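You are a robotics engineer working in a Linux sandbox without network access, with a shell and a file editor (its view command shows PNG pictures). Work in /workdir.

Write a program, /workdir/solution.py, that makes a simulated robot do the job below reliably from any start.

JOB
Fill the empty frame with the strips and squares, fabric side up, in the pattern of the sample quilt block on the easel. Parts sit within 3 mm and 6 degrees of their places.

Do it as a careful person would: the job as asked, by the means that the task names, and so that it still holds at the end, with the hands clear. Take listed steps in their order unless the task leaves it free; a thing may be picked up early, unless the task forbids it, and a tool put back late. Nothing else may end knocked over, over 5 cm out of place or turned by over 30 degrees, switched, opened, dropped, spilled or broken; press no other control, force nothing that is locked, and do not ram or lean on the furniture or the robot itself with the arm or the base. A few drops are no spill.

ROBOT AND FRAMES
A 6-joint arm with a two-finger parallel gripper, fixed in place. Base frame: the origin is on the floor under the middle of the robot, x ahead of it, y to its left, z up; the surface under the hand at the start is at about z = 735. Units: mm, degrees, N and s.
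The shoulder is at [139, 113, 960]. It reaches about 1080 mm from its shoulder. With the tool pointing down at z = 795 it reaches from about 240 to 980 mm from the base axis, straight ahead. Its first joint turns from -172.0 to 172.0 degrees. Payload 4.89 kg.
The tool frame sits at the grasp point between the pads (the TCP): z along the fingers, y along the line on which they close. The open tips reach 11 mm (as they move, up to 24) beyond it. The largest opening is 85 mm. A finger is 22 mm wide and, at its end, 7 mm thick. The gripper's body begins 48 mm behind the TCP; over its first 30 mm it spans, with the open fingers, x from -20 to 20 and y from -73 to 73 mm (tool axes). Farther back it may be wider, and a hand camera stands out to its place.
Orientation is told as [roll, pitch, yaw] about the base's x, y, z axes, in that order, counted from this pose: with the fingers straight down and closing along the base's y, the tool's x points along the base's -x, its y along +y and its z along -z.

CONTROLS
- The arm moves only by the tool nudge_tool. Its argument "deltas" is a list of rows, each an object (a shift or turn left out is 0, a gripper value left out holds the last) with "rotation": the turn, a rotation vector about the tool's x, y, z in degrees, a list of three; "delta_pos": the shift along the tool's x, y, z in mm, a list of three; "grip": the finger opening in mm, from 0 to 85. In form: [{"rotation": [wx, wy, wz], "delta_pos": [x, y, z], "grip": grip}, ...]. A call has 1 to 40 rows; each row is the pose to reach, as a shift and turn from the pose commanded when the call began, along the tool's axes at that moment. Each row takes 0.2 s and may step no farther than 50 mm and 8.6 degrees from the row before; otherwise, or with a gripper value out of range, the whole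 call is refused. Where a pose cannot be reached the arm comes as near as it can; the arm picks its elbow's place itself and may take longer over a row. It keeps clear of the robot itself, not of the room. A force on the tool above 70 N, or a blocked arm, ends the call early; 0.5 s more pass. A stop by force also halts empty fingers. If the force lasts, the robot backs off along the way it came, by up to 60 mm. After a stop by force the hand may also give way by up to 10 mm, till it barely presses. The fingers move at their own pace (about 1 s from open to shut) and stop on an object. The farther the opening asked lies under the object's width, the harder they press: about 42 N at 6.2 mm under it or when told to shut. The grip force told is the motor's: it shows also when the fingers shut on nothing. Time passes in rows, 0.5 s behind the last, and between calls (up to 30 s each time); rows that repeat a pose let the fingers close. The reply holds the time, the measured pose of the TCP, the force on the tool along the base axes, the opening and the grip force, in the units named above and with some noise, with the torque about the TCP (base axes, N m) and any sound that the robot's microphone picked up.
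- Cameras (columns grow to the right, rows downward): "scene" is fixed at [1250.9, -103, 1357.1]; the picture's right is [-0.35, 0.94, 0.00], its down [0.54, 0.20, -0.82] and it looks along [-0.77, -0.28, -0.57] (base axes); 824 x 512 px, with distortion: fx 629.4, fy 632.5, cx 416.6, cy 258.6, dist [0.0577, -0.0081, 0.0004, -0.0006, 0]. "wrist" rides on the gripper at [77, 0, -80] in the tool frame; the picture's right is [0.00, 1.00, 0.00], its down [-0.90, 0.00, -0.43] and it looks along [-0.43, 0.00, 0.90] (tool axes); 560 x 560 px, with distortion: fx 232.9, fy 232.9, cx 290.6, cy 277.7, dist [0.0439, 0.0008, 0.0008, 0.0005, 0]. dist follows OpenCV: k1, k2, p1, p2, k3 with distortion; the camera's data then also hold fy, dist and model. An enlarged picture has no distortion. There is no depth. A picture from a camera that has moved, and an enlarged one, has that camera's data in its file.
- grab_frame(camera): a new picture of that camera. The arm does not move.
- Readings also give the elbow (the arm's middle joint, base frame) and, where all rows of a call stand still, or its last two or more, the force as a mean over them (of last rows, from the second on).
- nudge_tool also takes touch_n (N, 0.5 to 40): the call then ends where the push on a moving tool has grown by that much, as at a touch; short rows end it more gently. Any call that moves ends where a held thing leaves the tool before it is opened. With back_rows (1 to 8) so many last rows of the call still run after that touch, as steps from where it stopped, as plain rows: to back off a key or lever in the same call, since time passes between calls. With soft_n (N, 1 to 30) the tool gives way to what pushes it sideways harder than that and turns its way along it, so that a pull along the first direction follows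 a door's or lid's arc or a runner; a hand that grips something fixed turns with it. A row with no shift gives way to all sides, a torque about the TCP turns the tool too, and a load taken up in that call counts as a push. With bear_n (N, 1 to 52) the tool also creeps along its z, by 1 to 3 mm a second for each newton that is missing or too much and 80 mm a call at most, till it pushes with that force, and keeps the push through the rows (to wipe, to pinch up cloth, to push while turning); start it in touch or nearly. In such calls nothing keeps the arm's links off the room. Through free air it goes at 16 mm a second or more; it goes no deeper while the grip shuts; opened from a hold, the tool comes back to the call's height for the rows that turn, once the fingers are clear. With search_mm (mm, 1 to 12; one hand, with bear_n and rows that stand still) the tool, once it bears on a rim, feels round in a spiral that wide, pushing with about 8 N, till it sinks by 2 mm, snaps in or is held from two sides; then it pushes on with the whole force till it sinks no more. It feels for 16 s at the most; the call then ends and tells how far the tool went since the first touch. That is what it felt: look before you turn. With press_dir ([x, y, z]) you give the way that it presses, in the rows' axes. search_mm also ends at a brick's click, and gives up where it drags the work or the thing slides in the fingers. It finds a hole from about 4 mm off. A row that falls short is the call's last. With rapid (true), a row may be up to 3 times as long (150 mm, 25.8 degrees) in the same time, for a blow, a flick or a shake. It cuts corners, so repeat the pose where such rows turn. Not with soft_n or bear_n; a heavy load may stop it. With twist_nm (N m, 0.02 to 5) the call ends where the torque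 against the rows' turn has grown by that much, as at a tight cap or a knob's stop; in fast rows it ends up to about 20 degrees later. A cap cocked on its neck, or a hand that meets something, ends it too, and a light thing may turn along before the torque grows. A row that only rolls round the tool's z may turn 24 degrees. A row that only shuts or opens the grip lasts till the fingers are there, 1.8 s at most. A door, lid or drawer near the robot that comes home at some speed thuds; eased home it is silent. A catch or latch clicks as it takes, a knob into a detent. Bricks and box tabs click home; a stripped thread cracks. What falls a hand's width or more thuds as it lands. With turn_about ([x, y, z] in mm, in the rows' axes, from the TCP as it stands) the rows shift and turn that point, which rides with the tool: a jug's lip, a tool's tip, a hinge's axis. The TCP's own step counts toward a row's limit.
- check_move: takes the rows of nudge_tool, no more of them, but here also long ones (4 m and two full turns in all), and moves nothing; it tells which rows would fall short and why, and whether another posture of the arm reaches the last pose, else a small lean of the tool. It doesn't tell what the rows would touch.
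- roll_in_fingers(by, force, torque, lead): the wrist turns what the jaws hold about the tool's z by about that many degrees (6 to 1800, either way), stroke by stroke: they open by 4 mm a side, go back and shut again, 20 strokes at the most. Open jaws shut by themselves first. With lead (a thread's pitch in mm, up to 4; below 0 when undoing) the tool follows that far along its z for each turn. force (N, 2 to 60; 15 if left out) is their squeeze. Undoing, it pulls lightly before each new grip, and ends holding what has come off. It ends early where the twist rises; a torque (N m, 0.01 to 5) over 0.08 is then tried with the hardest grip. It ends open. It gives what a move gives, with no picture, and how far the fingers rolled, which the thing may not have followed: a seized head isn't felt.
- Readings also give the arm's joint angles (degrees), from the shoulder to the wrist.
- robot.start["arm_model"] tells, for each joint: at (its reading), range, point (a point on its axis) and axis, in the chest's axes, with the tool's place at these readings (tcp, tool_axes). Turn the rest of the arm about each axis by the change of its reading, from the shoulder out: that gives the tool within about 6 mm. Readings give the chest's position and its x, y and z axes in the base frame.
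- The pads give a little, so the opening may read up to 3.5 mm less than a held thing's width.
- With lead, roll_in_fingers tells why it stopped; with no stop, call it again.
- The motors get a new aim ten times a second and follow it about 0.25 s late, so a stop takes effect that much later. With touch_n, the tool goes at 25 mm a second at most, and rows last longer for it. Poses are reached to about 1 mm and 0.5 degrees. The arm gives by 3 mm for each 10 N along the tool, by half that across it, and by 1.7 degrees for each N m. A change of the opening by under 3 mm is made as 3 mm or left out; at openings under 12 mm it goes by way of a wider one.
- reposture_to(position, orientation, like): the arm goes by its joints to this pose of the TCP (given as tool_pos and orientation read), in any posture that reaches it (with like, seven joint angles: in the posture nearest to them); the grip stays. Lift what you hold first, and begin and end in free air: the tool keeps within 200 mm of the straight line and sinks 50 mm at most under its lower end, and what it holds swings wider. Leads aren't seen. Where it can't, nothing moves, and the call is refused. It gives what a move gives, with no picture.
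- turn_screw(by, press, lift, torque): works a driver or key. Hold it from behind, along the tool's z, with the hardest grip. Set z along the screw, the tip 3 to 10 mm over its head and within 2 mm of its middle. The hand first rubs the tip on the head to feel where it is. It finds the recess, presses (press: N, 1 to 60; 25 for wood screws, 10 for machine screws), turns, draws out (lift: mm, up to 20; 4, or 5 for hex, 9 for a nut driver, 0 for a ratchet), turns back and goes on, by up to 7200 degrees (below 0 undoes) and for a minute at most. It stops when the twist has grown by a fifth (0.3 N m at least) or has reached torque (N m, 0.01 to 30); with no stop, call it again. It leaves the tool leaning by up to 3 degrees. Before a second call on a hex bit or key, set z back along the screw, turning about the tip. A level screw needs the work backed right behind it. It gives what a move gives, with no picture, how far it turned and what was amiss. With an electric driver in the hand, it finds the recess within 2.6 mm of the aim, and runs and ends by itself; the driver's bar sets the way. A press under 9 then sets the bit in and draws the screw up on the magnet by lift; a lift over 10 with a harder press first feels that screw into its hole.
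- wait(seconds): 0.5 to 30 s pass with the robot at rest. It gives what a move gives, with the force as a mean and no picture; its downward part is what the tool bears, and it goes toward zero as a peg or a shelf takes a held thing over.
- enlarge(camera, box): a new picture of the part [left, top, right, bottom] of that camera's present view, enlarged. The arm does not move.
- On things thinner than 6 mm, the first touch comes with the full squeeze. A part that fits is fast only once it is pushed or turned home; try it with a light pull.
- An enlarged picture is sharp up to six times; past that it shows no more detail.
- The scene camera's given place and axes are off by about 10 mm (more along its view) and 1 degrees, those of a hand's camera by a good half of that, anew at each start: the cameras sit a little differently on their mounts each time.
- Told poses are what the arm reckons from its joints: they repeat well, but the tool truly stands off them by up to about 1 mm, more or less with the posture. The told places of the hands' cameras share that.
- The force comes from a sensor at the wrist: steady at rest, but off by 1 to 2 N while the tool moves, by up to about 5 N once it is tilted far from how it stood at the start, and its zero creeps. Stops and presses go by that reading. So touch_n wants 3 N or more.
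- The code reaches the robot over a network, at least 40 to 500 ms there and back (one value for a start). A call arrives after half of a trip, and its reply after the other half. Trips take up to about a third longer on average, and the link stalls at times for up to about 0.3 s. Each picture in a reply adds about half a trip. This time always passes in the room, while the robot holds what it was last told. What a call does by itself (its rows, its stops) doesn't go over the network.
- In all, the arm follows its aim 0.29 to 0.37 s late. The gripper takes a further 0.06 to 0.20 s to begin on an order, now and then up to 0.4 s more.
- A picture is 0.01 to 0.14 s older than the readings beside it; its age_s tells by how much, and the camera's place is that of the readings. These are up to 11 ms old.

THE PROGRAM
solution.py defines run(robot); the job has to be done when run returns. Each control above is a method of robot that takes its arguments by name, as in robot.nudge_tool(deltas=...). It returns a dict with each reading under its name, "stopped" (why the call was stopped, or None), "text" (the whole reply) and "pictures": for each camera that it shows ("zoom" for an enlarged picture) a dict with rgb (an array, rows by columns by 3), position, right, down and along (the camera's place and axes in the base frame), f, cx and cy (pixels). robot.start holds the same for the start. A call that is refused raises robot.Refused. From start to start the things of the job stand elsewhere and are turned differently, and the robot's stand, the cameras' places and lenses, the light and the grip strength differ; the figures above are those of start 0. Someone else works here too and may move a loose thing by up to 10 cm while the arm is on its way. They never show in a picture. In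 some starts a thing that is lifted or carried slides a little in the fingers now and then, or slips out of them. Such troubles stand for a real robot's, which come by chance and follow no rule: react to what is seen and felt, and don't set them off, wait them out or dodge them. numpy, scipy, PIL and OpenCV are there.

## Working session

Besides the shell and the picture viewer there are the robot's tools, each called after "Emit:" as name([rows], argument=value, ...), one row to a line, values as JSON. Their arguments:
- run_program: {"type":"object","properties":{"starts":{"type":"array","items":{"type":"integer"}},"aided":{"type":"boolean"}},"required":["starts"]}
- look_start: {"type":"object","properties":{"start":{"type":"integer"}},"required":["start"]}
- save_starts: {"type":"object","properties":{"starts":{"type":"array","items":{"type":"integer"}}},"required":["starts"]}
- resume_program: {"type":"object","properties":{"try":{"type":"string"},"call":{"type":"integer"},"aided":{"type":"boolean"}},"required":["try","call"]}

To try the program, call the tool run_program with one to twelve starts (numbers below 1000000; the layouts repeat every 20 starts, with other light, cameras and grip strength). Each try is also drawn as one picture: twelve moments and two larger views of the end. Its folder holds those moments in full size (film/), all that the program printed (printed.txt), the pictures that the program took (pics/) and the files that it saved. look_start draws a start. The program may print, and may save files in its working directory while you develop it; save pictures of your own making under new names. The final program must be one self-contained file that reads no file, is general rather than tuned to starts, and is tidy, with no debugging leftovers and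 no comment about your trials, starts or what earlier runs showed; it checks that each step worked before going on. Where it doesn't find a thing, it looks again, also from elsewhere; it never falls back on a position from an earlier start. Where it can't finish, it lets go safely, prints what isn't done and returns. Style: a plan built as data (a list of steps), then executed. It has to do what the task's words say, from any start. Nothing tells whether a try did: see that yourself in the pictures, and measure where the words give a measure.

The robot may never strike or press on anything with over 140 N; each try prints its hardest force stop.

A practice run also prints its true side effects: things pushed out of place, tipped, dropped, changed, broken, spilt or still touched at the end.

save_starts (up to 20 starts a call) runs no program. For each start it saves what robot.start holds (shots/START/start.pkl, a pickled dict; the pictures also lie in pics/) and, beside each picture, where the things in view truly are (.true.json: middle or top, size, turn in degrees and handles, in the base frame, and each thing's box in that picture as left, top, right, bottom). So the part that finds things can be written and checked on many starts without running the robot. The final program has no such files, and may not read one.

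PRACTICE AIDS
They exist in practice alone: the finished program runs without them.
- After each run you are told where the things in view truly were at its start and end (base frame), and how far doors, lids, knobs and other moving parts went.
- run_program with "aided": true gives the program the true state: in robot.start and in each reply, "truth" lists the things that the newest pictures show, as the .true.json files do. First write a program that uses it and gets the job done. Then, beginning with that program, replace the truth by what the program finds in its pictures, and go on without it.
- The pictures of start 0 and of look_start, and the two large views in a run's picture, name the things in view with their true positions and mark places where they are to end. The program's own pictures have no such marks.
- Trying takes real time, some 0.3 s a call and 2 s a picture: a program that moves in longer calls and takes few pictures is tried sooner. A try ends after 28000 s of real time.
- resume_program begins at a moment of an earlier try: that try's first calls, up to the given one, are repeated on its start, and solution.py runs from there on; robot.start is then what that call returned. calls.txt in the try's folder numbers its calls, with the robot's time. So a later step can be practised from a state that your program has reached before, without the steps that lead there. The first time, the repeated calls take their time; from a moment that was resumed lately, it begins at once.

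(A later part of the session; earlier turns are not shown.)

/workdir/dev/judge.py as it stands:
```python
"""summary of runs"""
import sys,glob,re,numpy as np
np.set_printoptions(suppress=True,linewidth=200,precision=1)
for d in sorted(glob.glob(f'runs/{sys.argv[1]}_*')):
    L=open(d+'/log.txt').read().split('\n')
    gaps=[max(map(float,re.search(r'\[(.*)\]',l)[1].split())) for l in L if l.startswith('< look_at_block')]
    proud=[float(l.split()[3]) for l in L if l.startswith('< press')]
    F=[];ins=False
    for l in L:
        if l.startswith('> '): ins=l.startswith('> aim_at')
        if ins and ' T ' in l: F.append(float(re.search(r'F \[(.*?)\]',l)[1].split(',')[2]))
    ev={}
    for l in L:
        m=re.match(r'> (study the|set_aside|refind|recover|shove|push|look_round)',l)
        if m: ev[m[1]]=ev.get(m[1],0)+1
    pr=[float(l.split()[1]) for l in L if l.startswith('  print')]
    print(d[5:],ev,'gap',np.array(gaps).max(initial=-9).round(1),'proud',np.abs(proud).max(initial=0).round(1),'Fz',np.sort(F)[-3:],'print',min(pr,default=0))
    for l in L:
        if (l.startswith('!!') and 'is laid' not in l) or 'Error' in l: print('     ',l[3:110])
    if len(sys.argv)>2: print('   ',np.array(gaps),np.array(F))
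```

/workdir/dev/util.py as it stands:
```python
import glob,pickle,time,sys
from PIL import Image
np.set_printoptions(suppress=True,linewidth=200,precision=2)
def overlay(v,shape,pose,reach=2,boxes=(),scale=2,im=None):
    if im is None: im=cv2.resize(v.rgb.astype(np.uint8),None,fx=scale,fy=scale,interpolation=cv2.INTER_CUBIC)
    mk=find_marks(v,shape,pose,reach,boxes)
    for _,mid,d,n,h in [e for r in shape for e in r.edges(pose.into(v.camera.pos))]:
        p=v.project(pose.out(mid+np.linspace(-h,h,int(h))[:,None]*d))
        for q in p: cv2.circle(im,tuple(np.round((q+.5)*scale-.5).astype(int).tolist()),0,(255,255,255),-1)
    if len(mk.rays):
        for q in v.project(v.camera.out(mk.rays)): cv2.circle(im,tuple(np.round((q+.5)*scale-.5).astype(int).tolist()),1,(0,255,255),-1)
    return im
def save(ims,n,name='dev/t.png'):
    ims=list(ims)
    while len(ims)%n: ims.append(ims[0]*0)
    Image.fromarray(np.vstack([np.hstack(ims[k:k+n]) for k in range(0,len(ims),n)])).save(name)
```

```bash
cd /workdir && python3 dev/judge.py 015 && grep -n -B12 -A1 "has slipped" runs/015_start40/log.txt | cut -c1-220 | head -120
```

```text
015_start20 {'look_round': 1, 'push': 11, 'set_aside': 1, 'recover': 1} gap 3.5 proud 0.2 Fz [0.8 0.8 1. ] print 0.06
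015_start23 {'look_round': 4, 'recover': 3, 'set_aside': 3, 'push': 10, 'study the': 1} gap -0.0 proud 0.3 Fz [0.6 0.8 0.9] print 0.057
      lay the pink strip of 6 cells: the pink strip of 6 cells has slipped
      lay the purple strip of 5 cells: the arm was stopped: stopped in row 5: the held thing left the tool; the c
015_start25 {'look_round': 3, 'recover': 4, 'push': 10, 'study the': 1, 'set_aside': 1} gap -0.2 proud 0.4 Fz [0.7 0.8 0.9] print 0.059
      lay the pink strip of 6 cells: the pink strip of 6 cells was not gripped
      lay the green strip of 4 cells: the arm was stopped: stopped in row 11: the held thing left the tool; the c
      lay the pink strip of 3 cells: the pink strip of 3 cells has slipped
015_start40 {'look_round': 2, 'push': 11, 'recover': 7, 'set_aside': 6} gap 1.7 proud 0.3 Fz [0.8 1.2 1.5] print 0.056
      lay the pink strip of 3 cells: the arm was stopped: stopped in row 5: the held thing left the tool; the com
      lay the blue strip of 3 cells: the blue strip of 3 cells has slipped
      lay the blue strip of 3 cells: the blue strip of 3 cells has slipped
      lay the blue strip of 3 cells: the blue strip of 3 cells has slipped
      lay the blue strip of 3 cells: the blue strip of 3 cells has slipped
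      lay the blue strip of 3 cells: the blue strip of 3 cells has slipped
015_start55 {'look_round': 3, 'push': 10, 'recover': 2, 'study the': 1, 'set_aside': 1} gap 0.3 proud 0.3 Fz [-0.1  0.3  0.6] print 0.06
      lay the orange strip of 4 cells: the arm was stopped: stopped in row 5: the held thing left the tool; the c
015_start56 {'look_round': 1, 'push': 10, 'set_aside': 3, 'recover': 3} gap -0.2 proud 0.3 Fz [0.4 0.4 1.3] print 0.06
      lay the orange strip of 4 cells: the orange strip of 4 cells has slipped
      lay the yellow strip of 2 cells: the yellow strip of 2 cells has slipped
317-  print 0.223
318-> take the blue strip of 3 cells
319-   #195 t428 n4  [756.4, -451.8, 782.4] [0.0, 0.2, -32.7] F [0.2, -0.6, 0.9] M [0.07, 0.05, -0.01] op 36.0 0.1  
320-   #196 t430 n8 T [756.7, -451.6, 768.2] [0.0, 0.2, -32.7] F [0.1, -0.8, 0.9] M [0.11, 0.01, 0.02] op 36.0 0.1  
321-   #197 t432 n3  [756.7, -451.7, 768.4] [0.0, 0.2, -32.2] F [0.16, -0.65, 0.76] M [0.11, 0.01, 0.01] op 24.0 27.0  
322-   #198 t434 n5  [756.3, -451.6, 808.7] [0.0, 0.2, -32.2] F [0.2, -0.8, -0.1] M [0.09, 0.03, -0.01] op 24.0 27.2  
323-< take in hand [ -0.41  -0.   -34.2  180.     0.2   -0.  ] w 24.0 cpu 0.0
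324-> insert the blue strip of 3 cells
325-> aim_at_slot the blue strip of 3 cells
326-   #199 t438 n12  [550.0, -426.6, 807.9] [0.2, 0.3, -97.3] F [0.3, -0.6, 0.4] M [0.07, 0.07, 0.02] op 24.0 27.0  
327-  fit#200 blue d [-0.1  -0.46 -0.03  0.14 -0.02  0.  ] [ 8 15  8  9] [ 8 26  8 17] 0.68 
328-  fit#200 blue d [-0.08 -0.48 -0.03  0.15 -0.02 -0.  ] [ 8 15  8  8] [ 8 28  8 17] 0.64 
329:!! lay the blue strip of 3 cells: the blue strip of 3 cells has slipped
330-> recover
--
344-  print 0.224
345-> take the blue strip of 3 cells
346-   #212 t460 n4  [529.9, -291.0, 782.7] [0.0, -0.2, -60.2] F [-0.6, -0.7, 0.8] M [0.07, -0.08, 0.03] op 35.2 0.0  
347-   #213 t462 n8 T [529.9, -290.9, 768.4] [0.0, -0.2, -60.2] F [0.2, -1.0, 1.0] M [0.13, 0.05, 0.01] op 34.8 0.0  
348-   #214 t465 n3  [529.9, -290.9, 768.4] [0.0, -0.2, -60.2] F [0.25, -0.8, 0.74] M [0.11, 0.02, 0.01] op 24.0 27.3  
349-   #215 t466 n5  [529.0, -291.3, 808.6] [0.0, -0.2, -60.2] F [0.3, -0.9, 0.1] M [0.12, 0.05, -0.01] op 24.0 26.7  
350-< take in hand [  -0.44    0.    -34.2  -180.     -0.2    -0.  ] w 24.0 cpu 0.0
351-> insert the blue strip of 3 cells
352-> aim_at_slot the blue strip of 3 cells
353-   #216 t469 n8  [550.3, -427.3, 808.6] [0.1, -0.6, -97.2] F [-0.3, -0.4, 0.2] M [0.04, -0.03, 0.0] op 24.0 27.2  
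354-  fit#217 blue d [ 0.98 -0.57  0.01  0.04 -0.01 -0.  ] [ 8 18  8  7] [ 8 32  8 17] 0.63 
355-  fit#217 blue d [ 0.56 -0.57 -0.43  0.03  0.01  0.  ] [ 8 18  8  7] [ 8 32  8 17] 0.63 
356:!! lay the blue strip of 3 cells: the blue strip of 3 cells has slipped
357-> recover
--
371-  print 0.225
372-> take the blue strip of 3 cells
373-   #229 t492 n4  [530.0, -291.0, 782.1] [0.0, -0.3, -60.0] F [0.5, -0.6, 0.9] M [0.08, 0.06, 0.02] op 34.8 0.0  
374-   #230 t494 n8 T [530.2, -291.1, 768.4] [0.0, -0.3, -60.0] F [0.0, -0.9, 0.7] M [0.11, 0.02, 0.01] op 34.8 0.1  
375-   #231 t496 n3  [530.2, -291.1, 768.5] [0.0, -0.3, -60.0] F [0.2, -0.63, 0.79] M [0.08, 0.06, 0.01] op 24.0 27.5  
376-   #232 t498 n5  [530.1, -290.9, 808.1] [0.0, -0.3, -60.0] F [0.5, -1.2, -0.3] M [0.13, 0.08, -0.01] op 24.0 27.0  
377-< take in hand [  -0.97   -0.    -34.3  -180.     -0.3    -0.  ] w 24.0 cpu 0.0
378-> insert the blue strip of 3 cells
379-> aim_at_slot the blue strip of 3 cells
380-   #233 t500 n8  [550.5, -427.5, 808.1] [0.1, -0.6, -97.2] F [0.1, -0.7, -0.4] M [0.09, 0.02, 0.01] op 24.0 27.3  
381-  fit#234 blue d [ 0.39 -0.62  0.08  0.02 -0.    0.  ] [ 8 19  8  7] [ 8 32  8 17] 0.65 
382-  fit#234 blue d [ 0.32 -0.62  0.09  0.02 -0.    0.  ] [ 8 19  8  7] [ 8 32  8 17] 0.65 
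383:!! lay the blue strip of 3 cells: the blue strip of 3 cells has slipped
384-> recover
--
398-  print 0.224
399-> take the blue strip of 3 cells
400-   #246 t524 n4  [529.9, -291.9, 782.5] [0.2, -0.2, -60.1] F [-0.3, -1.0, 0.9] M [0.11, -0.05, 0.01] op 34.8 0.1  
401-   #247 t526 n8 T [530.1, -291.8, 768.6] [0.2, -0.2, -60.1] F [0.2, -0.8, 0.4] M [0.1, 0.04, 0.02] op 34.8 0.1  
402-   #248 t528 n3  [530.1, -291.8, 768.7] [0.2, -0.2, -60.1] F [0.23, -0.93, 0.53] M [0.15, 0.05, 0.01] op 24.0 27.3  
403-   #249 t530 n5  [529.8, -292.0, 808.4] [0.2, -0.2, -60.1] F [0.2, -1.1, -0.1] M [0.14, 0.04, -0.01] op 24.0 27.1  
404-< take in hand [  -1.07   -0.    -34.5  -180.     -0.2     0.  ] w 24.0 cpu 0.0
405-> insert the blue strip of 3 cells
406-> aim_at_slot the blue strip of 3 cells
407-   #250 t532 n8  [550.0, -427.8, 808.4] [0.2, -0.4, -97.5] F [-0.3, -0.2, 0.5] M [0.02, -0.03, 0.01] op 24.0 26.4  
408-  fit#251 blue d [ 0.57 -0.86  0.03 -0.03 -0.    0.  ] [ 8 20  8  7] [ 8 32  8 16] 0.67 
409-  fit#251 blue d [ 0.39 -0.86 -0.14 -0.04  0.01 -0.  ] [ 8 21  8  6] [ 8 32  8 16] 0.67 
410:!! lay the blue strip of 3 cells: the blue strip of 3 cells has slipped
411-> recover
--
425-  print 0.223
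426-> take the blue strip of 3 cells
427-   #263 t556 n4  [529.8, -291.1, 782.4] [0.2, 0.1, -60.2] F [-0.1, -0.7, 0.9] M [0.09, -0.01, 0.01] op 34.8 0.1  
428-   #264 t558 n8 T [529.7, -291.1, 768.0] [0.2, 0.1, -60.2] F [0.0, -0.6, 0.8] M [0.08, 0.01, 0.02] op 34.8 0.0  
429-   #265 t560 n3  [529.7, -291.0, 768.1] [0.2, 0.1, -60.2] F [0.09, -1.06, 0.95] M [0.17, 0.08, 0.0] op 24.0 27.1  
430-   #266 t562 n5  [529.8, -291.3, 808.7] [0.2, 0.1, -60.2] F [0.1, -1.0, 0.1] M [0.12, 0.02, 0.0] op 24.0 27.7  
431-< take in hand [   0.24   -0.    -33.9  -180.      0.1     0.  ] w 24.0 cpu 0.0
432-> insert the blue strip of 3 cells
433-> aim_at_slot the blue strip of 3 cells
434-   #267 t564 n8  [550.2, -426.1, 807.7] [0.1, 0.3, -97.6] F [-0.1, -0.6, 0.2] M [0.08, 0.0, 0.0] op 24.0 27.1  
435-  fit#268 blue d [ 0.27 -0.47  0.08  0.05 -0.    0.  ] [ 8 18  8  9] [ 8 32  8 17] 0.66 
436-  fit#268 blue d [ 0.25 -0.47  0.12  0.05 -0.    0.  ] [ 8 18  8  9] [ 8 32  8 17] 0.66 
437:!! lay the blue strip of 3 cells: the blue strip of 3 cells has slipped
438-> recover
```

```bash
cd /workdir && for r in 56 23 25; do echo == $r; grep -n -B7 -A0 "has slipped\|not gripped" runs/015_start$r/log.txt | cut -c1-200; done; cat dev/t8.py dev/show_n.py dev/env.py
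```

```text
== 56
221-   #145 t306 n5  [548.7, -712.8, 808.3] [0.1, 0.0, 180.0] F [-0.3, 0.5, -1.0] M [-0.06, -0.03, 0.0] op 24.0 20.1  
222-< take in hand [  1.01  -0.   -34.    -0.    -0.    -0.  ] w 24.0 cpu 0.0
223-> insert the orange strip of 4 cells
224-> aim_at_slot the orange strip of 4 cells
225-   #146 t309 n13  [370.7, -596.3, 807.8] [0.0, 0.4, -87.8] F [0.5, 0.0, -0.3] M [0.02, 0.07, 0.0] op 24.0 19.8  
226-  fit#147 orange d [-0.33  0.   -0.12 -0.1  -0.    0.  ] [ 6 24  8  7] [ 8 27  8 27] 0.64 
227-  fit#147 orange d [-0.11  0.03 -0.55 -0.13 -0.03  0.  ] [ 7 24  8  7] [ 8 27  8 28] 0.65 
228:!! lay the orange strip of 4 cells: the orange strip of 4 cells has slipped
--
432-   #262 t524 n5  [264.9, -502.8, 808.4] [0.3, -0.2, 159.4] F [-0.5, 0.1, -0.8] M [0.0, -0.06, 0.01] op 24.0 17.8  
433-< take in hand [ -0.61  -0.   -33.49  -0.     0.2   -0.  ] w 24.0 cpu 0.0
434-> insert the yellow strip of 2 cells
435-> aim_at_slot the yellow strip of 2 cells
436-   #263 t528 n16  [393.5, -595.9, 807.5] [-0.4, -0.4, -88.0] F [-0.8, 0.1, -0.8] M [-0.01, -0.09, 0.0] op 24.0 18.3  
437-  fit#264 yellow d [-0.   -0.31 -0.    0.04 -0.   -0.  ] [0 1 8 4] [0 5 8 5] 0.72 
438-  fit#264 yellow d [ 0.01 -0.28 -0.04  0.04 -0.    0.  ] [0 1 8 4] [0 5 8 5] 0.72 
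439:!! lay the yellow strip of 2 cells: the yellow strip of 2 cells has slipped
== 23
39-   #35 t84 n5  [719.4, -567.0, 808.3] [-0.2, 0.0, 175.5] F [0.0, 0.7, -0.9] M [-0.1, -0.04, 0.0] op 24.1 26.3  
40-< take in hand [  0.16   0.   -34.5   -0.     0.     0.  ] w 24.0 cpu 0.0
41-> insert the pink strip of 6 cells
42-> aim_at_slot the pink strip of 6 cells
43-   #36 t89 n17  [414.2, -535.5, 808.4] [0.0, 0.3, -94.6] F [-0.2, 0.4, -0.7] M [0.0, -0.03, -0.01] op 24.1 25.8  
44-  fit#37 pink d [-1.4   0.37 -0.14 -0.38  0.01 -0.  ] [ 0 10  8 30] [ 0 29  8 30] 0.72 
45-  fit#37 pink d [-0.91  0.19 -3.67 -0.26 -0.01  0.  ] [ 0 13  8 30] [ 0 30  8 31] 0.74 
46:!! lay the pink strip of 6 cells: the pink strip of 6 cells has slipped
== 25
32-   #30 t63 n8  [442.1, -543.6, 823.6] [0.1, 0.2, -89.2] F [-0.5, -0.1, 0.8] M [0.0, -0.08, 0.0] op 35.9 0.1  
33-  fit#31 pink d [-0.89  0.2   0.   -0.27  0.    0.  ] [ 8 40  8 40] [ 8 40  8 40] 1.0 
34-  print 0.059
35-> take the pink strip of 6 cells
36-   #32 t65 n4  [441.1, -544.3, 782.5] [0.2, 0.2, -89.2] F [-0.1, 0.1, 0.7] M [-0.02, -0.01, 0.0] op 35.9 0.0  
37-   #33 t68 n8 T [441.1, -544.3, 768.1] [0.2, 0.1, -89.2] F [0.4, 0.0, 0.5] M [0.01, 0.04, 0.0] op 35.9 0.1  
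38-   #34 t69 n3  [440.9, -544.2, 769.1] [0.2, 0.2, -89.7] F [0.09, 0.11, 0.53] M [-0.03, 0.0, 0.0] op 16.7 0.1  
39:!! lay the pink strip of 6 cells: the pink strip of 6 cells was not gripped
--
293-   #193 t395 n5  [567.5, -613.8, 806.8] [-0.2, 0.0, -107.6] F [-0.5, 0.1, -0.7] M [-0.03, -0.06, -0.02] op 23.9 34.8  
294-< take in hand [  0.55   0.   -31.9  180.    -0.    -0.  ] w 24.0 cpu 0.0
295-> insert the pink strip of 3 cells
296-> aim_at_slot the pink strip of 3 cells
297-   #194 t400 n20  [313.3, -478.1, 806.4] [-0.3, -0.4, 178.4] F [-0.7, 0.5, 0.2] M [-0.08, -0.09, 0.01] op 23.9 35.0  
298-  fit#195 pink d [ 0.31  0.64  0.02  0.17 -0.   -0.  ] [ 8  9  0 13] [ 8 10  0 25] 0.7 
299-  fit#195 pink d [ 0.22  0.65 -0.12  0.16  0.   -0.  ] [ 8  9  0 13] [ 8 10  0 25] 0.7 
300:!! lay the pink strip of 3 cells: the pink strip of 3 cells has slipped
exec(open('dev/env.py').read())
run=sys.argv[1]
M=pickle.load(open(f'runs/{run}/meta.pkl','rb'))
for m in M:
    if m['n'] in [int(x) for x in sys.argv[2:]]:
        T=m['truth']; print('#',m['n'])
        for k,t in T.items():
            if 'frame' in k or k in NAMES.values(): print(k,{a:b for a,b in t.items() if a not in('name','box','size')})
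exec(open('dev/env.py').read())
ims=[]
for a in sys.argv[2:]:
    run,n=a.split(':'); v,m=shot('runs/'+run,int(n))
    ims.append(cv2.resize(v.rgb.astype(np.uint8),(int(sys.argv[1]),)*2,interpolation=cv2.INTER_CUBIC))
save(ims,min(len(ims),3 if len(ims)!=4 else 2))
exec(''.join(open(f'/workdir/src/{n}.py').read()+'\n\n' for n in('a_head','b_vision','c_search','d_arm'))+open('/workdir/dev/util.py').read())
cal=pickle.load(open('/workdir/dev/cal.pkl','rb'))
NAMES={('red',1):'red square',('white',1):'white square',('yellow',2):'yellow short strip',('teal',2):'teal short strip',('blue',3):'blue short strip',('pink',3):'pink short strip',('orange',4):'orange strip',('green',4):'green strip',('purple',5):'purple long strip',('yellow',5):'yellow long strip',('pink',6):'pink long strip'}
def mk(l,tint,m):
    v=View(l[1],tint,m); r=v.told.axes[:,0]; yaw=bearing(r)-90; pitch=np.degrees(np.arcsin(v.told.axes[2,2]*-1))-64.6
    v.blockers=hand_boxes(Pose.at(*l[2],yaw,pitch),l[3]); return v
exec(open('/workdir/dev/io_.py').read())
exec(open('/workdir/src/e_job.py').read())
def shot(run,n):
    """the view of call n of a run, with the program's beliefs before it"""
    M=pickle.load(open(f'{run}/meta.pkl','rb')); k=[m['n'] for m in M].index(n); m=M[k]
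    fs=sorted((f for f in glob.glob(f'{run}/pics/*.png') if 'scene' not in f and '/000_' not in f),key=lambda f:int(f.split('/')[-1].split('_')[0]))
    d=load(fs[k])
    hand=Pose(*m['hand']); v=View(d,m['tint'],m['mount'],hand_boxes(hand,m['opening']))
    m['hand']=hand; m['frame']=m['frame'] and Pose(*m['frame']); m['easel']=m['easel'] and Easel(Pose(*m['easel']))
    m['pieces']=[Piece(c,k,Pose(*s),None,p and Pose(*p),None,l) for c,k,p,l,s in m['pieces']]
    return v,m
```

```bash
cd /workdir && cat dev/util.py && python3 dev/show_n.py 600 015_start40:200 015_start40:217 015_start56:147 015_start56:264 015_start23:37 015_start25:195
```

```text
import glob,pickle,time,sys
from PIL import Image
np.set_printoptions(suppress=True,linewidth=200,precision=2)
def overlay(v,shape,pose,reach=2,boxes=(),scale=2,im=None):
    if im is None: im=cv2.resize(v.rgb.astype(np.uint8),None,fx=scale,fy=scale,interpolation=cv2.INTER_CUBIC)
    mk=find_marks(v,shape,pose,reach,boxes)
    for _,mid,d,n,h in [e for r in shape for e in r.edges(pose.into(v.camera.pos))]:
        p=v.project(pose.out(mid+np.linspace(-h,h,int(h))[:,None]*d))
        for q in p: cv2.circle(im,tuple(np.round((q+.5)*scale-.5).astype(int).tolist()),0,(255,255,255),-1)
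    if len(mk.rays):
        for q in v.project(v.camera.out(mk.rays)): cv2.circle(im,tuple(np.round((q+.5)*scale-.5).astype(int).tolist()),1,(0,255,255),-1)
    return im
def save(ims,n,name='dev/t.png'):
    ims=list(ims)
    while len(ims)%n: ims.append(ims[0]*0)
    Image.fromarray(np.vstack([np.hstack(ims[k:k+n]) for k in range(0,len(ims),n)])).save(name)
```

View /workdir/dev/t.png

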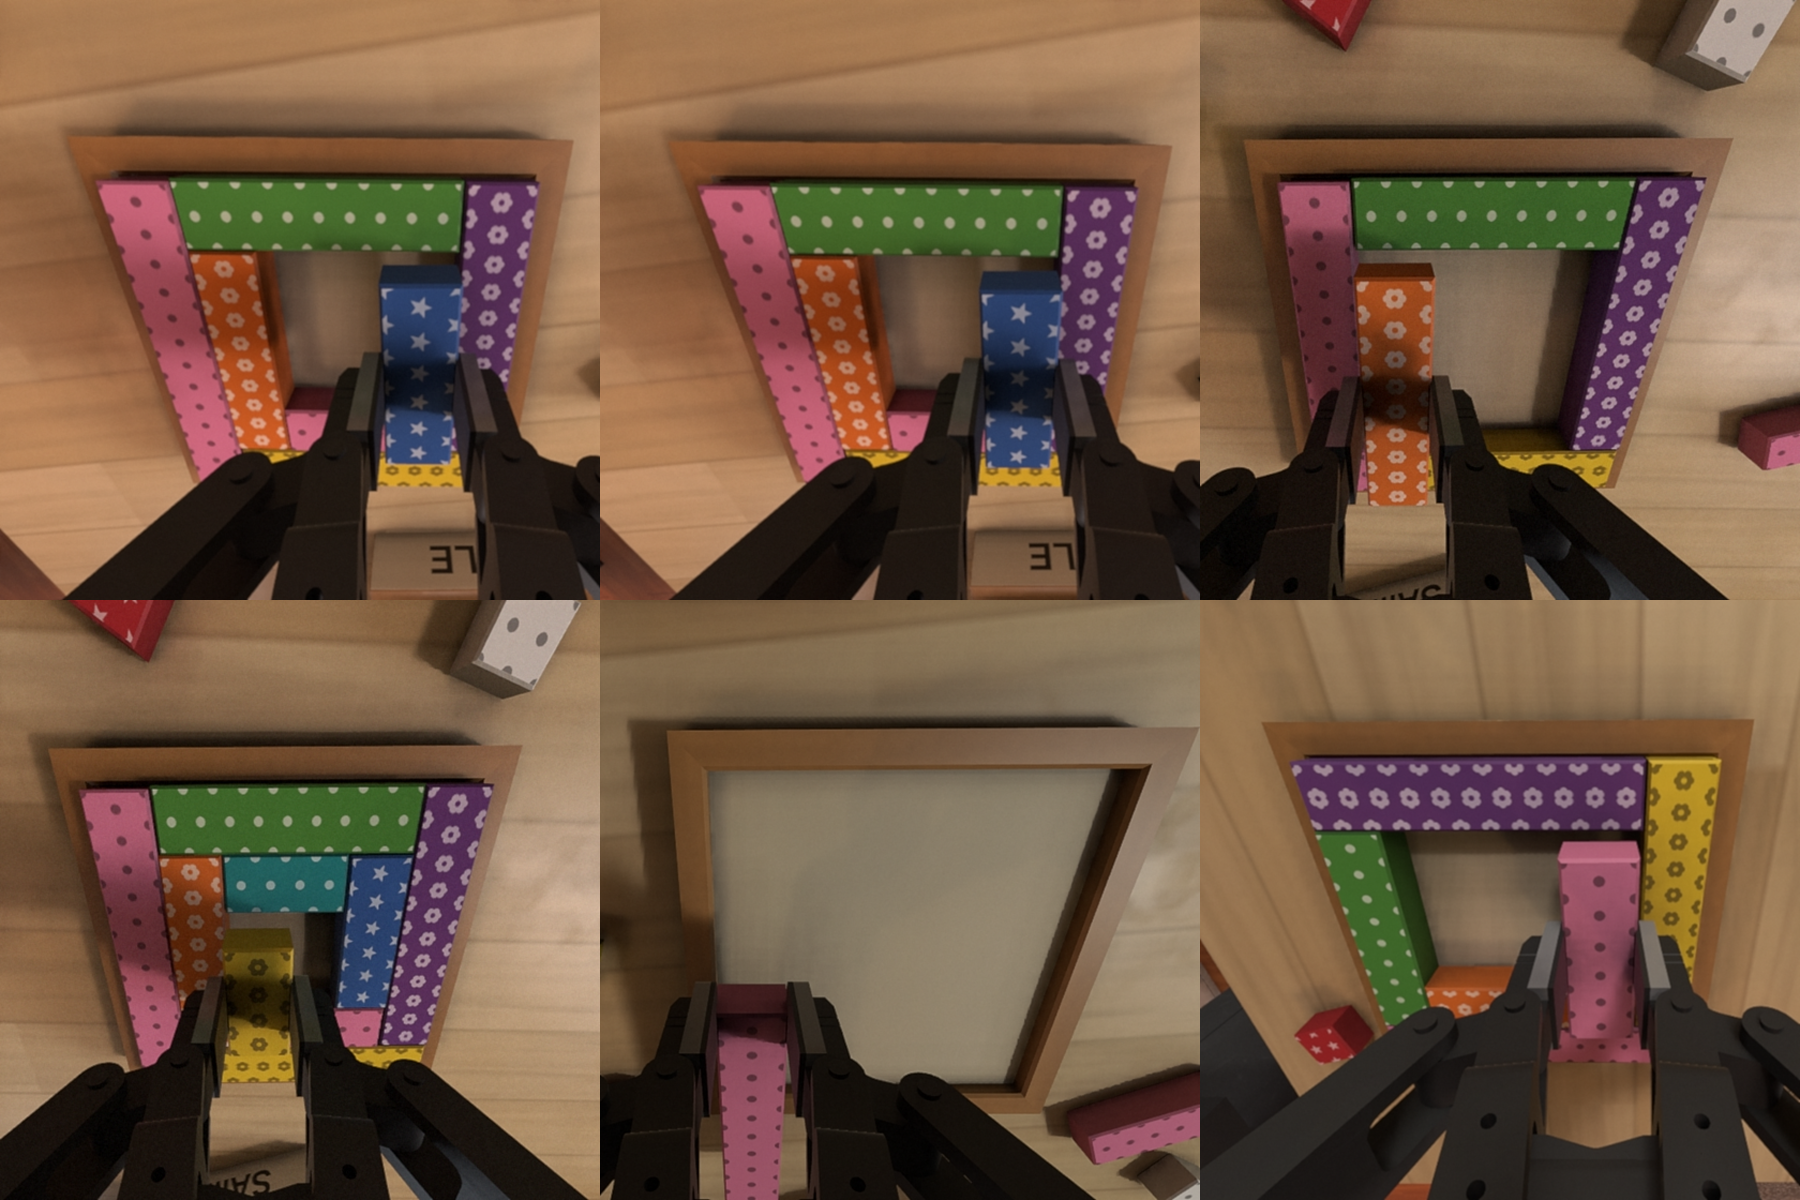

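```bash
cd /workdir && grep -n "look_at_block gaps\|aim_at_slot in\|^> lay\|^> push\|refind" runs/015_start20/log.txt | cut -c1-200; echo;  grep -n "look_at_block gaps" runs/015_start40/log.txt | cut -c1-200; for f in runs/01[45]_*/log.txt; do grep -A3 "^> aim_at_slot" $f | grep "fit#" | grep -v None; done | sed 's/.*fit#[0-9]* //' | awk '{print}' | sort | cut -c1-130 | awk '{ if ($NF+0<0.85) print }'
```

```text
31:> lay the pink strip of 6 cells
46:< aim_at_slot in hand [ -0.89   0.   -34.54  -0.03  -0.1    0.  ] gaps [] cpu 0.1
61:> push
73:< look_at_block gaps [-0.13] cpu 0.1
74:> lay the yellow strip of 5 cells
90:< aim_at_slot in hand [  0.91  -0.51 -33.98   0.    -0.01   0.  ] gaps [-0.13] cpu 0.1
102:> push
114:< look_at_block gaps [-0.2  -0.26] cpu 0.1
115:> lay the purple strip of 5 cells
132:< aim_at_slot in hand [ -1.4   -0.05 -33.38 179.9   -0.43   0.  ] gaps [-0.14 -1.  ] cpu 0.2
143:> push
156:< look_at_block gaps [-0.05 -0.29  0.55] cpu 0.2
157:> lay the green strip of 4 cells
175:< aim_at_slot in hand [ -0.83  -0.02 -33.69 179.73  -0.21   0.  ] gaps [-0.04 -0.23  3.42] cpu 0.2
187:> push
203:< look_at_block gaps [-0.32 -0.32 -0.53  3.46] cpu 0.2
204:> push
218:< look_at_block gaps [-0.31 -0.25 -0.58  0.05] cpu 0.2
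219:> lay the orange strip of 4 cells
238:< aim_at_slot in hand [ -0.02  -0.65 -34.6    0.01   0.29   0.  ] gaps [-0.58 -0.68 -0.21  1.04] cpu 0.2
251:> push
265:< look_at_block gaps [-1.   -0.57 -0.45 -0.42 -0.46] cpu 0.3
266:> lay the pink strip of 3 cells
285:< aim_at_slot in hand [ -1.07  -0.23 -35.26 179.95  -0.32   0.  ] gaps [-1.   -0.23 -0.84 -0.08 -0.04] cpu 0.2
300:> push
316:< look_at_block gaps [-1.   -1.   -0.62 -0.19 -0.25 -0.28] cpu 0.3
317:> lay the blue strip of 3 cells
336:< aim_at_slot in hand [ -1.67   0.38 -34.44 179.97  -0.03  -0.  ] gaps [-1.   -1.   -0.61 -0.01 -0.23 -0.7 ] cpu 0.2
351:> push
364:< look_at_block gaps [-1.   -1.   -1.   -0.49 -0.47 -0.75 -0.52] cpu 0.3
365:> lay the teal strip of 2 cells
384:< aim_at_slot in hand [ -0.44   0.08 -33.69 179.99  -0.1    0.  ] gaps [-1.   -1.   -1.   -0.2  -0.81 -0.16 -0.57] cpu 0.2
395:> push
408:< look_at_block gaps [-1.   -1.   -1.   -1.   -0.4  -0.24 -1.   -0.68] cpu 0.3
409:> lay the yellow strip of 2 cells
428:< aim_at_slot in hand [ -0.25  -0.16 -33.99   0.03  -0.1   -0.  ] gaps [-1.   -1.   -1.   -1.   -0.2   0.16 -0.27 -0.48] cpu 0.3
442:> push
455:< look_at_block gaps [-1.   -1.   -1.   -1.   -1.   -0.96 -0.45 -0.24 -0.56] cpu 0.3
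456:> lay the red square
475:< aim_at_slot in hand [  0.1    0.   -33.56  90.01   0.     0.3 ] gaps [-1.   -1.   -1.   -1.   -1.   -1.   -0.34 -0.32 -0.3 ] cpu 0.3
486:> push
501:< look_at_block gaps [-1.   -1.   -1.   -1.   -1.   -0.15 -0.77 -1.   -0.5  -0.4 ] cpu 0.3
502:> lay the white square
537:< aim_at_slot in hand [  0.25  -0.   -34.5   89.99  -0.     0.4 ] gaps [-1.   -1.   -1.   -1.   -1.   -0.14 -1.   -1.   -0.46 -0.01] cpu 0.3

67:< look_at_block gaps [-0.18] cpu 0.1
106:< look_at_block gaps [-0.23 -0.34] cpu 0.1
147:< look_at_block gaps [-0.29 -0.6  -0.64] cpu 0.2
192:< look_at_block gaps [-0.23 -0.47 -0.59 -0.49] cpu 0.2
236:< look_at_block gaps [-1.   -0.44 -0.52 -0.65 -0.42] cpu 0.2
299:< look_at_block gaps [-1.   -1.   -0.56 -0.04 -0.15  1.69] cpu 0.3
313:< look_at_block gaps [-1.   -1.   -0.9  -0.4  -0.15 -0.27] cpu 0.3
492:< look_at_block gaps [-1.   -1.   -1.   -0.37 -0.27 -0.49 -0.45] cpu 0.3
541:< look_at_block gaps [-1.   -1.   -1.   -1.   -0.48 -0.07 -0.72 -0.69] cpu 0.3
588:< look_at_block gaps [-1.   -1.   -1.   -1.   -1.   -0.91 -0.35 -0.33 -0.22] cpu 0.4
633:< look_at_block gaps [-1.   -1.   -1.   -1.   -1.   -0.2  -0.86 -1.   -0.41 -0.43] cpu 0.4
blue d [ 0.25 -0.47  0.12  0.05 -0.    0.  ] [ 8 18  8  9] [ 8 32  8 17] 0.66 
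blue d [ 0.27 -0.47  0.08  0.05 -0.    0.  ] [ 8 18  8  9] [ 8 32  8 17] 0.66 
blue d [ 0.32 -0.62  0.09  0.02 -0.    0.  ] [ 8 19  8  7] [ 8 32  8 17] 0.65 
blue d [ 0.39 -0.62  0.08  0.02 -0.    0.  ] [ 8 19  8  7] [ 8 32  8 17] 0.65 
blue d [ 0.39 -0.86 -0.14 -0.04  0.01 -0.  ] [ 8 21  8  6] [ 8 32  8 16] 0.67 
blue d [ 0.4  -0.15 -0.07  0.04 -0.02  0.  ] [ 8 18  8 11] [ 8 20  8 19] 0.82 
blue d [ 0.54 -0.12 -0.06  0.06 -0.01  0.  ] [ 8 14  8 12] [ 8 19  8 19] 0.78 
blue d [ 0.56 -0.57 -0.43  0.03  0.01  0.  ] [ 8 18  8  7] [ 8 32  8 17] 0.63 
blue d [ 0.57 -0.86  0.03 -0.03 -0.    0.  ] [ 8 20  8  7] [ 8 32  8 16] 0.67 
blue d [ 0.98 -0.57  0.01  0.04 -0.01 -0.  ] [ 8 18  8  7] [ 8 32  8 17] 0.63 
blue d [-0.08 -0.48 -0.03  0.15 -0.02 -0.  ] [ 8 15  8  8] [ 8 28  8 17] 0.64 
blue d [-0.1  -0.46 -0.03  0.14 -0.02  0.  ] [ 8 15  8  9] [ 8 26  8 17] 0.68 
blue d [-0.38 -0.06 -0.01 -0.09  0.01 -0.  ] [ 8 12  8 15] [ 8 19  8 19] 0.8 
orange d [ 0.05 -0.05 -0.2   0.09  0.01  0.  ] [ 8 25  6 20] [ 8 26  8 29] 0.83 
orange d [ 0.07 -0.65 -0.21  0.01 -0.01 -0.  ] [ 6 28  8 27] [ 8 40  8 27] 0.83 
orange d [ 0.15 -0.06 -0.17  0.01  0.01 -0.  ] [ 8 18  6 26] [ 8 28  8 27] 0.82 
orange d [-0.09 -0.21 -0.1   0.03 -0.03 -0.  ] [ 6 20  8 25] [ 8 28  8 26] 0.84 
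orange d [-0.11  0.03 -0.55 -0.13 -0.03  0.  ] [ 7 24  8  7] [ 8 27  8 28] 0.65 
orange d [-0.33  0.   -0.12 -0.1  -0.    0.  ] [ 6 24  8  7] [ 8 27  8 27] 0.64 
pink d [ 0.22  0.65 -0.12  0.16  0.   -0.  ] [ 8  9  0 13] [ 8 10  0 25] 0.7 
pink d [ 0.31  0.64  0.02  0.17 -0.   -0.  ] [ 8  9  0 13] [ 8 10  0 25] 0.7 
pink d [ 0.33  0.26 -0.06 -0.01  0.    0.  ] [ 8  9  0 10] [ 8 12  0 14] 0.79 
pink d [ 0.79 -0.1  -0.03  0.    0.    0.  ] [ 8  9  0 10] [ 8 13  0 12] 0.82 
pink d [-0.91  0.19 -3.67 -0.26 -0.01  0.  ] [ 0 13  8 30] [ 0 30  8 31] 0.74 
pink d [-1.4   0.37 -0.14 -0.38  0.01 -0.  ] [ 0 10  8 30] [ 0 29  8 30] 0.72 
red d [ 0.    0.29 -0.04 -0.   -0.    0.  ] [0 8 0 7] [0 8 0 8] 0.94 LOST
red d [ 0.   -0.04  0.11  0.    0.    0.  ] [0 8 0 8] [0 8 0 8] 1.0 LOST
red d [ 0.   -0.1   0.04  0.01  0.    0.  ] [0 8 0 8] [0 8 0 8] 1.0 LOST
red d [ 0.   -0.13  0.04  0.01  0.    0.  ] [0 8 0 6] [0 8 0 8] 0.88 LOST
red d [ 0.   -0.31 -0.12  0.01 -0.   -0.  ] [0 8 0 8] [0 8 0 8] 1.0 LOST
red d [ 0.55  0.   -0.02  0.    0.   -0.  ] [8 0 7 0] [8 0 8 0] 0.94 LOST
red d [-0.    0.3  -0.15  0.    0.   -0.  ] [0 8 0 6] [0 8 0 8] 0.88 LOST
red d [-0.12 -0.   -2.75  0.   -0.    0.  ] [8 0 8 0] [8 0 8 0] 1.0 LOST
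red d [-1.87  0.   -0.13 -0.   -0.   -0.  ] [7 0 8 0] [8 0 8 0] 0.94 LOST
white d [ 0.    0.12 -0.01 -0.   -0.    0.  ] [0 8 0 8] [0 8 0 8] 1.0 LOST
white d [ 0.   -0.01  0.06 -0.01  0.    0.  ] [0 8 0 8] [0 8 0 8] 1.0 LOST
white d [ 0.   -0.55 -0.13  0.01 -0.   -0.  ] [0 8 0 8] [0 8 0 8] 1.0 LOST
white d [ 0.13  0.    0.08  0.    0.01 -0.  ] [7 0 8 0] [8 0 8 0] 0.94 LOST
white d [ 0.46 -0.    0.   -0.    0.    0.  ] [8 0 6 0] [8 0 8 0] 0.88 LOST
white d [-0.   -0.23  0.1  -0.01 -0.    0.  ] [0 8 0 8] [0 8 0 8] 1.0 LOST
white d [-0.64  0.    0.01 -0.   -0.    0.  ] [8 0 8 0] [8 0 8 0] 1.0 LOST
white d [-0.84 -0.    0.07  0.   -0.   -0.  ] [8 0 8 0] [8 0 8 0] 1.0 LOST
yellow d [ 0.   -0.44 -0.    0.06 -0.    0.  ] [0 1 8 4] [0 4 8 4] 0.81 
yellow d [ 0.01 -0.28 -0.04  0.04 -0.    0.  ] [0 1 8 4] [0 5 8 5] 0.72 
yellow d [-0.   -0.31 -0.    0.04 -0.   -0.  ] [0 1 8 4] [0 5 8 5] 0.72 
yellow d [-0.06 -0.25  0.12 -0.22  0.05  0.  ] [ 8 31  8 17] [ 8 31  8 30] 0.83 
```

```bash
cd /workdir && sed -n 128,218p runs/015_start20/log.txt | cut -c1-190; python3 dev/t8.py 015_start20 $(grep -o "fit#[0-9]*" <(sed -n 150,218p runs/015_start20/log.txt) | sed 's/fit#//' | uniq | tr '\n' ' ') | grep "#\|purple\|frame\|green" | cut -c1-150
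```

```text
  fit#91 purple d [-0.1   0.05 -0.09 -0.1  -0.03  0.  ] [ 8 28  8 29] [ 8 30  8 29] 0.97 
  fit#91 None d [ 0.5  -0.51  0.   -0.04  0.    0.  ] [ 2  1 19 40] [33  1 19 40] 0.79 unsound
  fit#91 pink d [-0.    0.    0.   -0.12  0.    0.  ] [ 0 27  0 34] [ 0 27  0 34] 1.0 LOST
  fit#91 yellow d [ 0.    0.9   0.   -0.15  0.    0.  ] [0 2 0 0] [0 3 0 1] 0.5 LOST
< aim_at_slot in hand [ -1.4   -0.05 -33.38 179.9   -0.43   0.  ] gaps [-0.14 -1.  ] cpu 0.2
   #92 t209 n2  [571.9, -431.3, 799.2] [0.2, -0.1, -97.4] F [0.1, 0.4, 0.5] M [-0.05, 0.0, 0.01] op 24.0 19.0  
   #93 t218 n40 T [572.2, -431.4, 778.9] [0.2, -0.1, -97.4] F [-0.3, -0.4, 0.0] M [0.04, -0.05, -0.01] op 24.0 19.1  
   #94 t220 n3  [572.1, -431.4, 779.0] [0.2, -0.1, -97.4] F [-0.26, -0.06, 0.41] M [-0.05, 0.0, 0.0] op 31.2 0.0  
> press the purple strip of 5 cells
   #95 t222 n4  [572.0, -431.2, 805.8] [0.2, -0.1, -97.4] F [0.4, -0.4, -0.1] M [0.07, 0.07, -0.01] op 31.2 0.2  
   #96 t223 n2  [571.3, -430.4, 806.8] [0.2, -0.1, -97.4] F [0.4, -0.5, 0.4] M [0.09, 0.06, 0.01] op 31.2 0.0  
   #97 t225 n3  [571.3, -430.4, 806.8] [0.2, -0.1, -97.9] F [0.23, -0.6, -0.01] M [0.12, 0.06, 0.01] op 0.0 19.5  
   #98 t230 n19 T [571.7, -430.4, 787.1] [0.2, -0.1, -97.9] F [0.3, 0.2, 1.6] M [-0.01, 0.1, 0.02] op 0.0 19.6 stopped in row 19: the force on the tool changed by as much  
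   #99 t231 n2  [571.7, -430.2, 796.6] [0.2, -0.1, -97.9] F [0.2, -0.2, 0.2] M [0.03, 0.04, -0.01] op 0.0 18.9  
< press proud 0.00 cpu 0.0
> push
   #100 t233 n4  [572.4, -431.1, 799.7] [18.0, -0.1, -98.1] F [-0.3, -1.1, -1.2] M [0.14, -0.1, 0.06] op 45.1 0.1  
   #101 t235 n2  [572.4, -430.9, 795.8] [17.9, 0.0, -98.1] F [-0.2, -2.2, -1.2] M [0.3, -0.09, 0.1] op 45.1 0.1  
   #102 t236 n2  [572.1, -429.9, 795.9] [17.9, 0.0, -98.1] F [0.3, -1.5, -1.4] M [0.2, -0.03, 0.07] op 45.1 0.0  
   #103 t239 n9 T [571.7, -430.1, 778.5] [17.9, 0.0, -97.6] F [-0.1, -1.7, -0.8] M [0.23, -0.05, 0.08] op 45.1 0.1  
   #104 t241 n5 T [578.1, -430.6, 778.8] [17.9, 0.0, -97.6] F [0.1, -1.1, -0.9] M [0.14, -0.02, 0.04] op 45.1 0.0  
   #105 t243 n8  [575.8, -430.5, 838.4] [17.9, 0.0, -97.6] F [-0.5, -2.4, -0.4] M [0.33, -0.08, 0.1] op 45.1 0.0  
> look_at_block
   #106 t245 n4  [510.3, -449.7, 844.0] [0.1, 0.0, -97.7] F [0.2, -0.9, 0.0] M [0.15, 0.03, 0.01] op 85.2 0.0  
  fit#107 None d [-0.5   1.09  0.   -0.19  0.    0.  ] [33 36 33 40] [33 36 33 40] 0.95 
  fit#107 pink d [0.01 0.14 0.   0.04 0.   0.  ] [ 8 35  8 40] [ 8 35  8 40] 1.0 
  fit#107 yellow d [-0.5  -0.81  0.    0.35  0.    0.  ] [ 5 28  0 32] [ 8 39  0 32] 0.82 
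  fit#107 purple d [-1.11 -0.26  0.    0.35  0.    0.  ] [ 5 40  7 40] [ 8 40  8 40] 0.96 
< look_at_block gaps [-0.05 -0.29  0.55] cpu 0.2
> lay the green strip of 4 cells
   #108 t249 n8  [503.4, -281.7, 822.2] [0.1, -0.2, -44.8] F [0.4, 0.4, 0.0] M [-0.05, 0.05, 0.0] op 36.0 0.1  
  fit#109 green d [-0.2  1.2  0.  -0.3  0.   0. ] [ 8 40  8 40] [ 8 40  8 40] 1.0 
  print 0.122
> take the green strip of 4 cells
   #110 t252 n4  [502.6, -282.4, 781.0] [0.1, -0.1, -44.9] F [0.1, 0.4, 0.3] M [-0.04, 0.01, -0.01] op 36.0 0.0  
   #111 t254 n8 T [502.7, -282.3, 767.3] [0.1, -0.2, -44.9] F [0.2, 0.3, 0.2] M [-0.05, 0.03, 0.01] op 36.0 0.0  
   #112 t257 n3  [502.8, -282.4, 767.5] [0.1, -0.2, -44.9] F [-0.31, -0.02, 0.67] M [0.01, -0.08, -0.01] op 24.0 19.1  
   #113 t259 n5  [502.6, -282.4, 807.2] [0.1, -0.2, -44.9] F [0.0, 0.1, 0.3] M [-0.01, 0.0, 0.0] op 24.0 19.7  
< take in hand [ -0.61  -0.   -33.7  180.    -0.2    0.  ] w 24.0 cpu 0.0
> insert the green strip of 4 cells
> aim_at_slot the green strip of 4 cells
   #114 t261 n6  [521.8, -378.7, 807.0] [0.0, -0.5, -7.9] F [0.6, 0.7, 0.5] M [-0.1, 0.09, -0.01] op 24.0 19.4  
  fit#115 green d [ 0.22  0.02  0.01 -0.27 -0.01  0.  ] [ 8 26  8 24] [ 8 28  8 27] 0.93 
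  fit#115 None d [ 0.15 -0.12  0.    0.04  0.    0.  ] [39  7  0 20] [39 33  2 21] 0.87 
  fit#115 pink d [-0.09 -0.06  0.    0.2   0.    0.  ] [ 8 40  8 40] [ 8 40  8 40] 1.0 
  fit#115 yellow d [-0.   -0.14  0.   -0.18  0.    0.  ] [ 0 35  0 27] [ 0 35  0 27] 1.0 LOST
  fit#115 purple d [ 0.02 -2.48  0.    0.47  0.    0.  ] [0 1 0 0] [0 2 0 0] 0.5 LOST
< aim_at_slot in hand [ -0.83  -0.02 -33.69 179.73  -0.21   0.  ] gaps [-0.04 -0.23  3.42] cpu 0.2
   #116 t263 n3  [521.5, -377.7, 799.2] [0.0, -0.5, -8.0] F [-0.1, -0.7, 0.0] M [0.11, -0.01, 0.01] op 24.0 19.8  
   #117 t265 n2  [522.5, -377.2, 799.3] [-0.3, -0.1, -7.5] F [-0.6, 0.0, 0.2] M [0.0, -0.09, 0.01] op 24.0 19.6  
   #118 t274 n40 T [522.6, -377.9, 779.6] [-0.3, -0.1, -7.5] F [0.3, 0.1, 0.1] M [0.0, 0.06, 0.02] op 24.0 19.0  
   #119 t275 n3  [522.3, -378.2, 779.5] [-0.3, -0.1, -7.5] F [0.32, 0.3, 0.81] M [-0.09, 0.06, 0.01] op 31.2 0.1  
> press the green strip of 4 cells
   #120 t277 n4  [521.8, -377.8, 805.9] [-0.3, -0.1, -7.5] F [0.1, -0.4, 0.0] M [0.06, 0.02, 0.0] op 31.2 0.1  
   #121 t279 n2  [521.0, -378.1, 806.6] [-0.3, -0.1, -8.0] F [0.5, -0.4, 0.5] M [0.08, 0.09, -0.02] op 31.2 0.1  
   #122 t281 n3  [521.1, -378.1, 806.6] [-0.3, -0.1, -8.0] F [0.78, -0.44, 0.64] M [0.08, 0.1, -0.01] op 0.0 18.9  
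   #123 t285 n18 T [520.9, -378.3, 787.1] [-0.3, -0.1, -8.0] F [-0.1, 0.0, 0.9] M [0.01, -0.01, 0.02] op 0.0 19.2 stopped in row 17: the force on the tool changed by as much  
   #124 t286 n2  [521.0, -377.8, 796.7] [-0.3, -0.1, -8.0] F [0.4, 0.3, 0.0] M [-0.03, 0.05, 0.0] op 0.0 19.3  
< press proud 0.00 cpu 0.0
> push
   #125 t290 n15  [569.3, -443.8, 800.7] [18.3, -0.2, -97.9] F [-1.2, -2.1, -0.7] M [0.28, -0.2, 0.1] op 45.1 0.1  
   #126 t292 n2  [569.3, -443.4, 796.6] [18.3, -0.2, -97.9] F [-0.5, -1.9, -0.8] M [0.25, -0.1, 0.08] op 45.1 0.1  
   #127 t293 n2  [569.3, -443.4, 796.8] [18.3, -0.2, -97.9] F [-0.7, -2.0, -1.1] M [0.25, -0.15, 0.1] op 45.1 0.0  
   #128 t294 n2  [570.4, -443.2, 796.9] [18.3, -0.2, -97.9] F [-0.2, -1.9, -0.4] M [0.24, -0.04, 0.09] op 45.1 0.1  
   #129 t296 n2  [569.9, -442.2, 797.0] [18.3, -0.2, -98.4] F [-0.9, -1.2, 0.1] M [0.15, -0.12, 0.05] op 45.1 0.0  
   #130 t299 n9 T [569.9, -442.1, 778.6] [18.3, -0.2, -98.4] F [-0.2, -1.9, -0.5] M [0.26, -0.05, 0.08] op 45.1 0.1  
   #131 t301 n6 T [576.7, -443.5, 778.8] [18.3, -0.2, -98.4] F [-0.5, -1.8, -1.3] M [0.23, -0.12, 0.09] op 45.1 0.1  
   #132 t303 n8  [574.9, -443.0, 838.4] [18.3, -0.2, -98.4] F [-0.5, -1.7, -1.1] M [0.21, -0.12, 0.07] op 45.1 0.0  
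> look_at_block
   #133 t305 n4  [511.1, -451.0, 844.5] [0.2, 0.3, -97.9] F [-0.3, -0.4, 0.7] M [0.08, -0.04, 0.0] op 85.2 0.0  
  fit#134 None d [-0.47  0.    0.   -0.04  0.   -0.  ] [34 37 34 40] [34 37 34 40] 0.82 unsound
  fit#134 pink d [ 0.01 -0.25 -0.   -0.29  0.    0.  ] [ 8 27  8 40] [ 8 28  8 40] 0.99 
  fit#134 yellow d [ 0.16  0.05 -0.   -0.1   0.    0.  ] [ 7 27  0 32] [ 8 39  0 32] 0.84 
  fit#134 purple d [-1.17  0.55  0.    0.03  0.   -0.  ] [ 5 40  8 30] [ 8 40  8 31] 0.95 
  fit#134 green d [0.18 1.16 0.   0.47 0.   0.  ] [ 8 40  8 40] [ 8 40  8 40] 1.0 
< look_at_block gaps [-0.32 -0.32 -0.53  3.46] cpu 0.2
> push
   #135 t310 n15  [521.1, -379.9, 843.8] [18.0, -0.3, -8.2] F [-1.0, -1.1, 0.0] M [0.16, -0.14, 0.01] op 45.1 0.0  
   #136 t312 n7  [521.3, -380.1, 796.7] [18.0, -0.3, -8.3] F [-0.6, -1.1, 0.4] M [0.15, -0.09, 0.05] op 45.1 0.1  
   #137 t314 n2  [521.7, -378.9, 796.9] [18.0, -0.3, -7.8] F [-0.6, -1.2, 1.0] M [0.12, -0.1, 0.05] op 45.1 0.1  
   #138 t316 n9 T [521.8, -379.0, 778.3] [18.0, -0.3, -7.8] F [-0.5, -1.2, -0.1] M [0.18, -0.07, 0.03] op 45.1 0.2  
   #139 t318 n6 T [522.7, -371.4, 778.8] [18.0, -0.3, -7.8] F [-0.4, -1.3, 0.2] M [0.18, -0.08, 0.04] op 45.1 0.0  
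   #140 t321 n8  [522.2, -372.9, 838.7] [18.0, -0.3, -7.8] F [-0.6, -2.1, -0.4] M [0.31, -0.09, 0.03] op 45.1 0.0  
> look_at_block
   #141 t323 n4  [528.6, -438.1, 843.3] [0.3, -0.1, -8.1] F [0.1, -0.3, 0.7] M [0.06, 0.02, 0.0] op 85.2 0.0  
  fit#142 None d [ 0.02  0.06  0.   -0.01  0.    0.  ] [40 33 32 33] [40 33 36 33] 0.9 unsound
  fit#142 pink d [0.02 0.04 0.   0.19 0.   0.  ] [ 8 40  8 40] [ 8 40  8 40] 1.0 
  fit#142 yellow d [-1.06 -0.05  0.    0.07  0.    0.  ] [ 8 35  0 33] [ 8 40  8 34] 0.84 unsound
  fit#142 purple d [ 1.27  0.05  0.   -0.    0.    0.  ] [ 5 30  0 33] [ 8 39  0 33] 0.85 
  fit#142 green d [-0.02 -0.11  0.    0.26  0.    0.  ] [ 0 40  8 29] [ 0 40  8 40] 0.88 
< look_at_block gaps [-0.31 -0.25 -0.58  0.05] cpu 0.2
# 107
empty frame {'centre': [514.0, -435.0, 744.0], 'yaw': 172.0, 'tilt': 0, 'foot_top_z': [735.0, 754.0]}
green strip {'centre': [504.0, -282.0, 744.0], 'yaw': 135.0, 'tilt': 0, 'foot_top_z': [735.0, 753.0]}
purple long strip {'centre': [575.0, -431.0, 755.0], 'yaw': 82.0, 'tilt': 0, 'foot_top_z': [746.0, 764.0]}
# 109
empty frame {'centre': [514.0, -435.0, 744.0], 'yaw': 172.0, 'tilt': 0, 'foot_top_z': [735.0, 754.0]}
green strip {'centre': [504.0, -282.0, 744.0], 'yaw': 135.0, 'tilt': 0, 'foot_top_z': [735.0, 753.0]}
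purple long strip {'centre': [575.0, -431.0, 755.0], 'yaw': 82.0, 'tilt': 0, 'foot_top_z': [746.0, 764.0]}
# 115
empty frame {'centre': [514.0, -435.0, 744.0], 'yaw': 172.0, 'tilt': 0, 'foot_top_z': [735.0, 754.0]}
green strip {'centre': [522.0, -379.0, 784.0], 'yaw': 172.0, 'tilt': 0, 'foot_top_z': [774.0, 793.0]}
purple long strip {'centre': [575.0, -431.0, 755.0], 'yaw': 82.0, 'tilt': 0, 'foot_top_z': [746.0, 764.0]}
# 134
empty frame {'centre': [514.0, -435.0, 744.0], 'yaw': 172.0, 'tilt': 0, 'foot_top_z': [735.0, 754.0]}
green strip {'centre': [522.0, -379.0, 755.0], 'yaw': 173.0, 'tilt': 0, 'foot_top_z': [746.0, 764.0]}
purple long strip {'centre': [576.0, -431.0, 755.0], 'yaw': 82.0, 'tilt': 0, 'foot_top_z': [746.0, 764.0]}
# 142
empty frame {'centre': [514.0, -435.0, 744.0], 'yaw': 172.0, 'tilt': 0, 'foot_top_z': [735.0, 754.0]}
green strip {'centre': [523.0, -376.0, 755.0], 'yaw': 172.0, 'tilt': 0, 'foot_top_z': [746.0, 764.0]}
purple long strip {'centre': [576.0, -431.0, 755.0], 'yaw': 82.0, 'tilt': 0, 'foot_top_z': [746.0, 764.0]}
```

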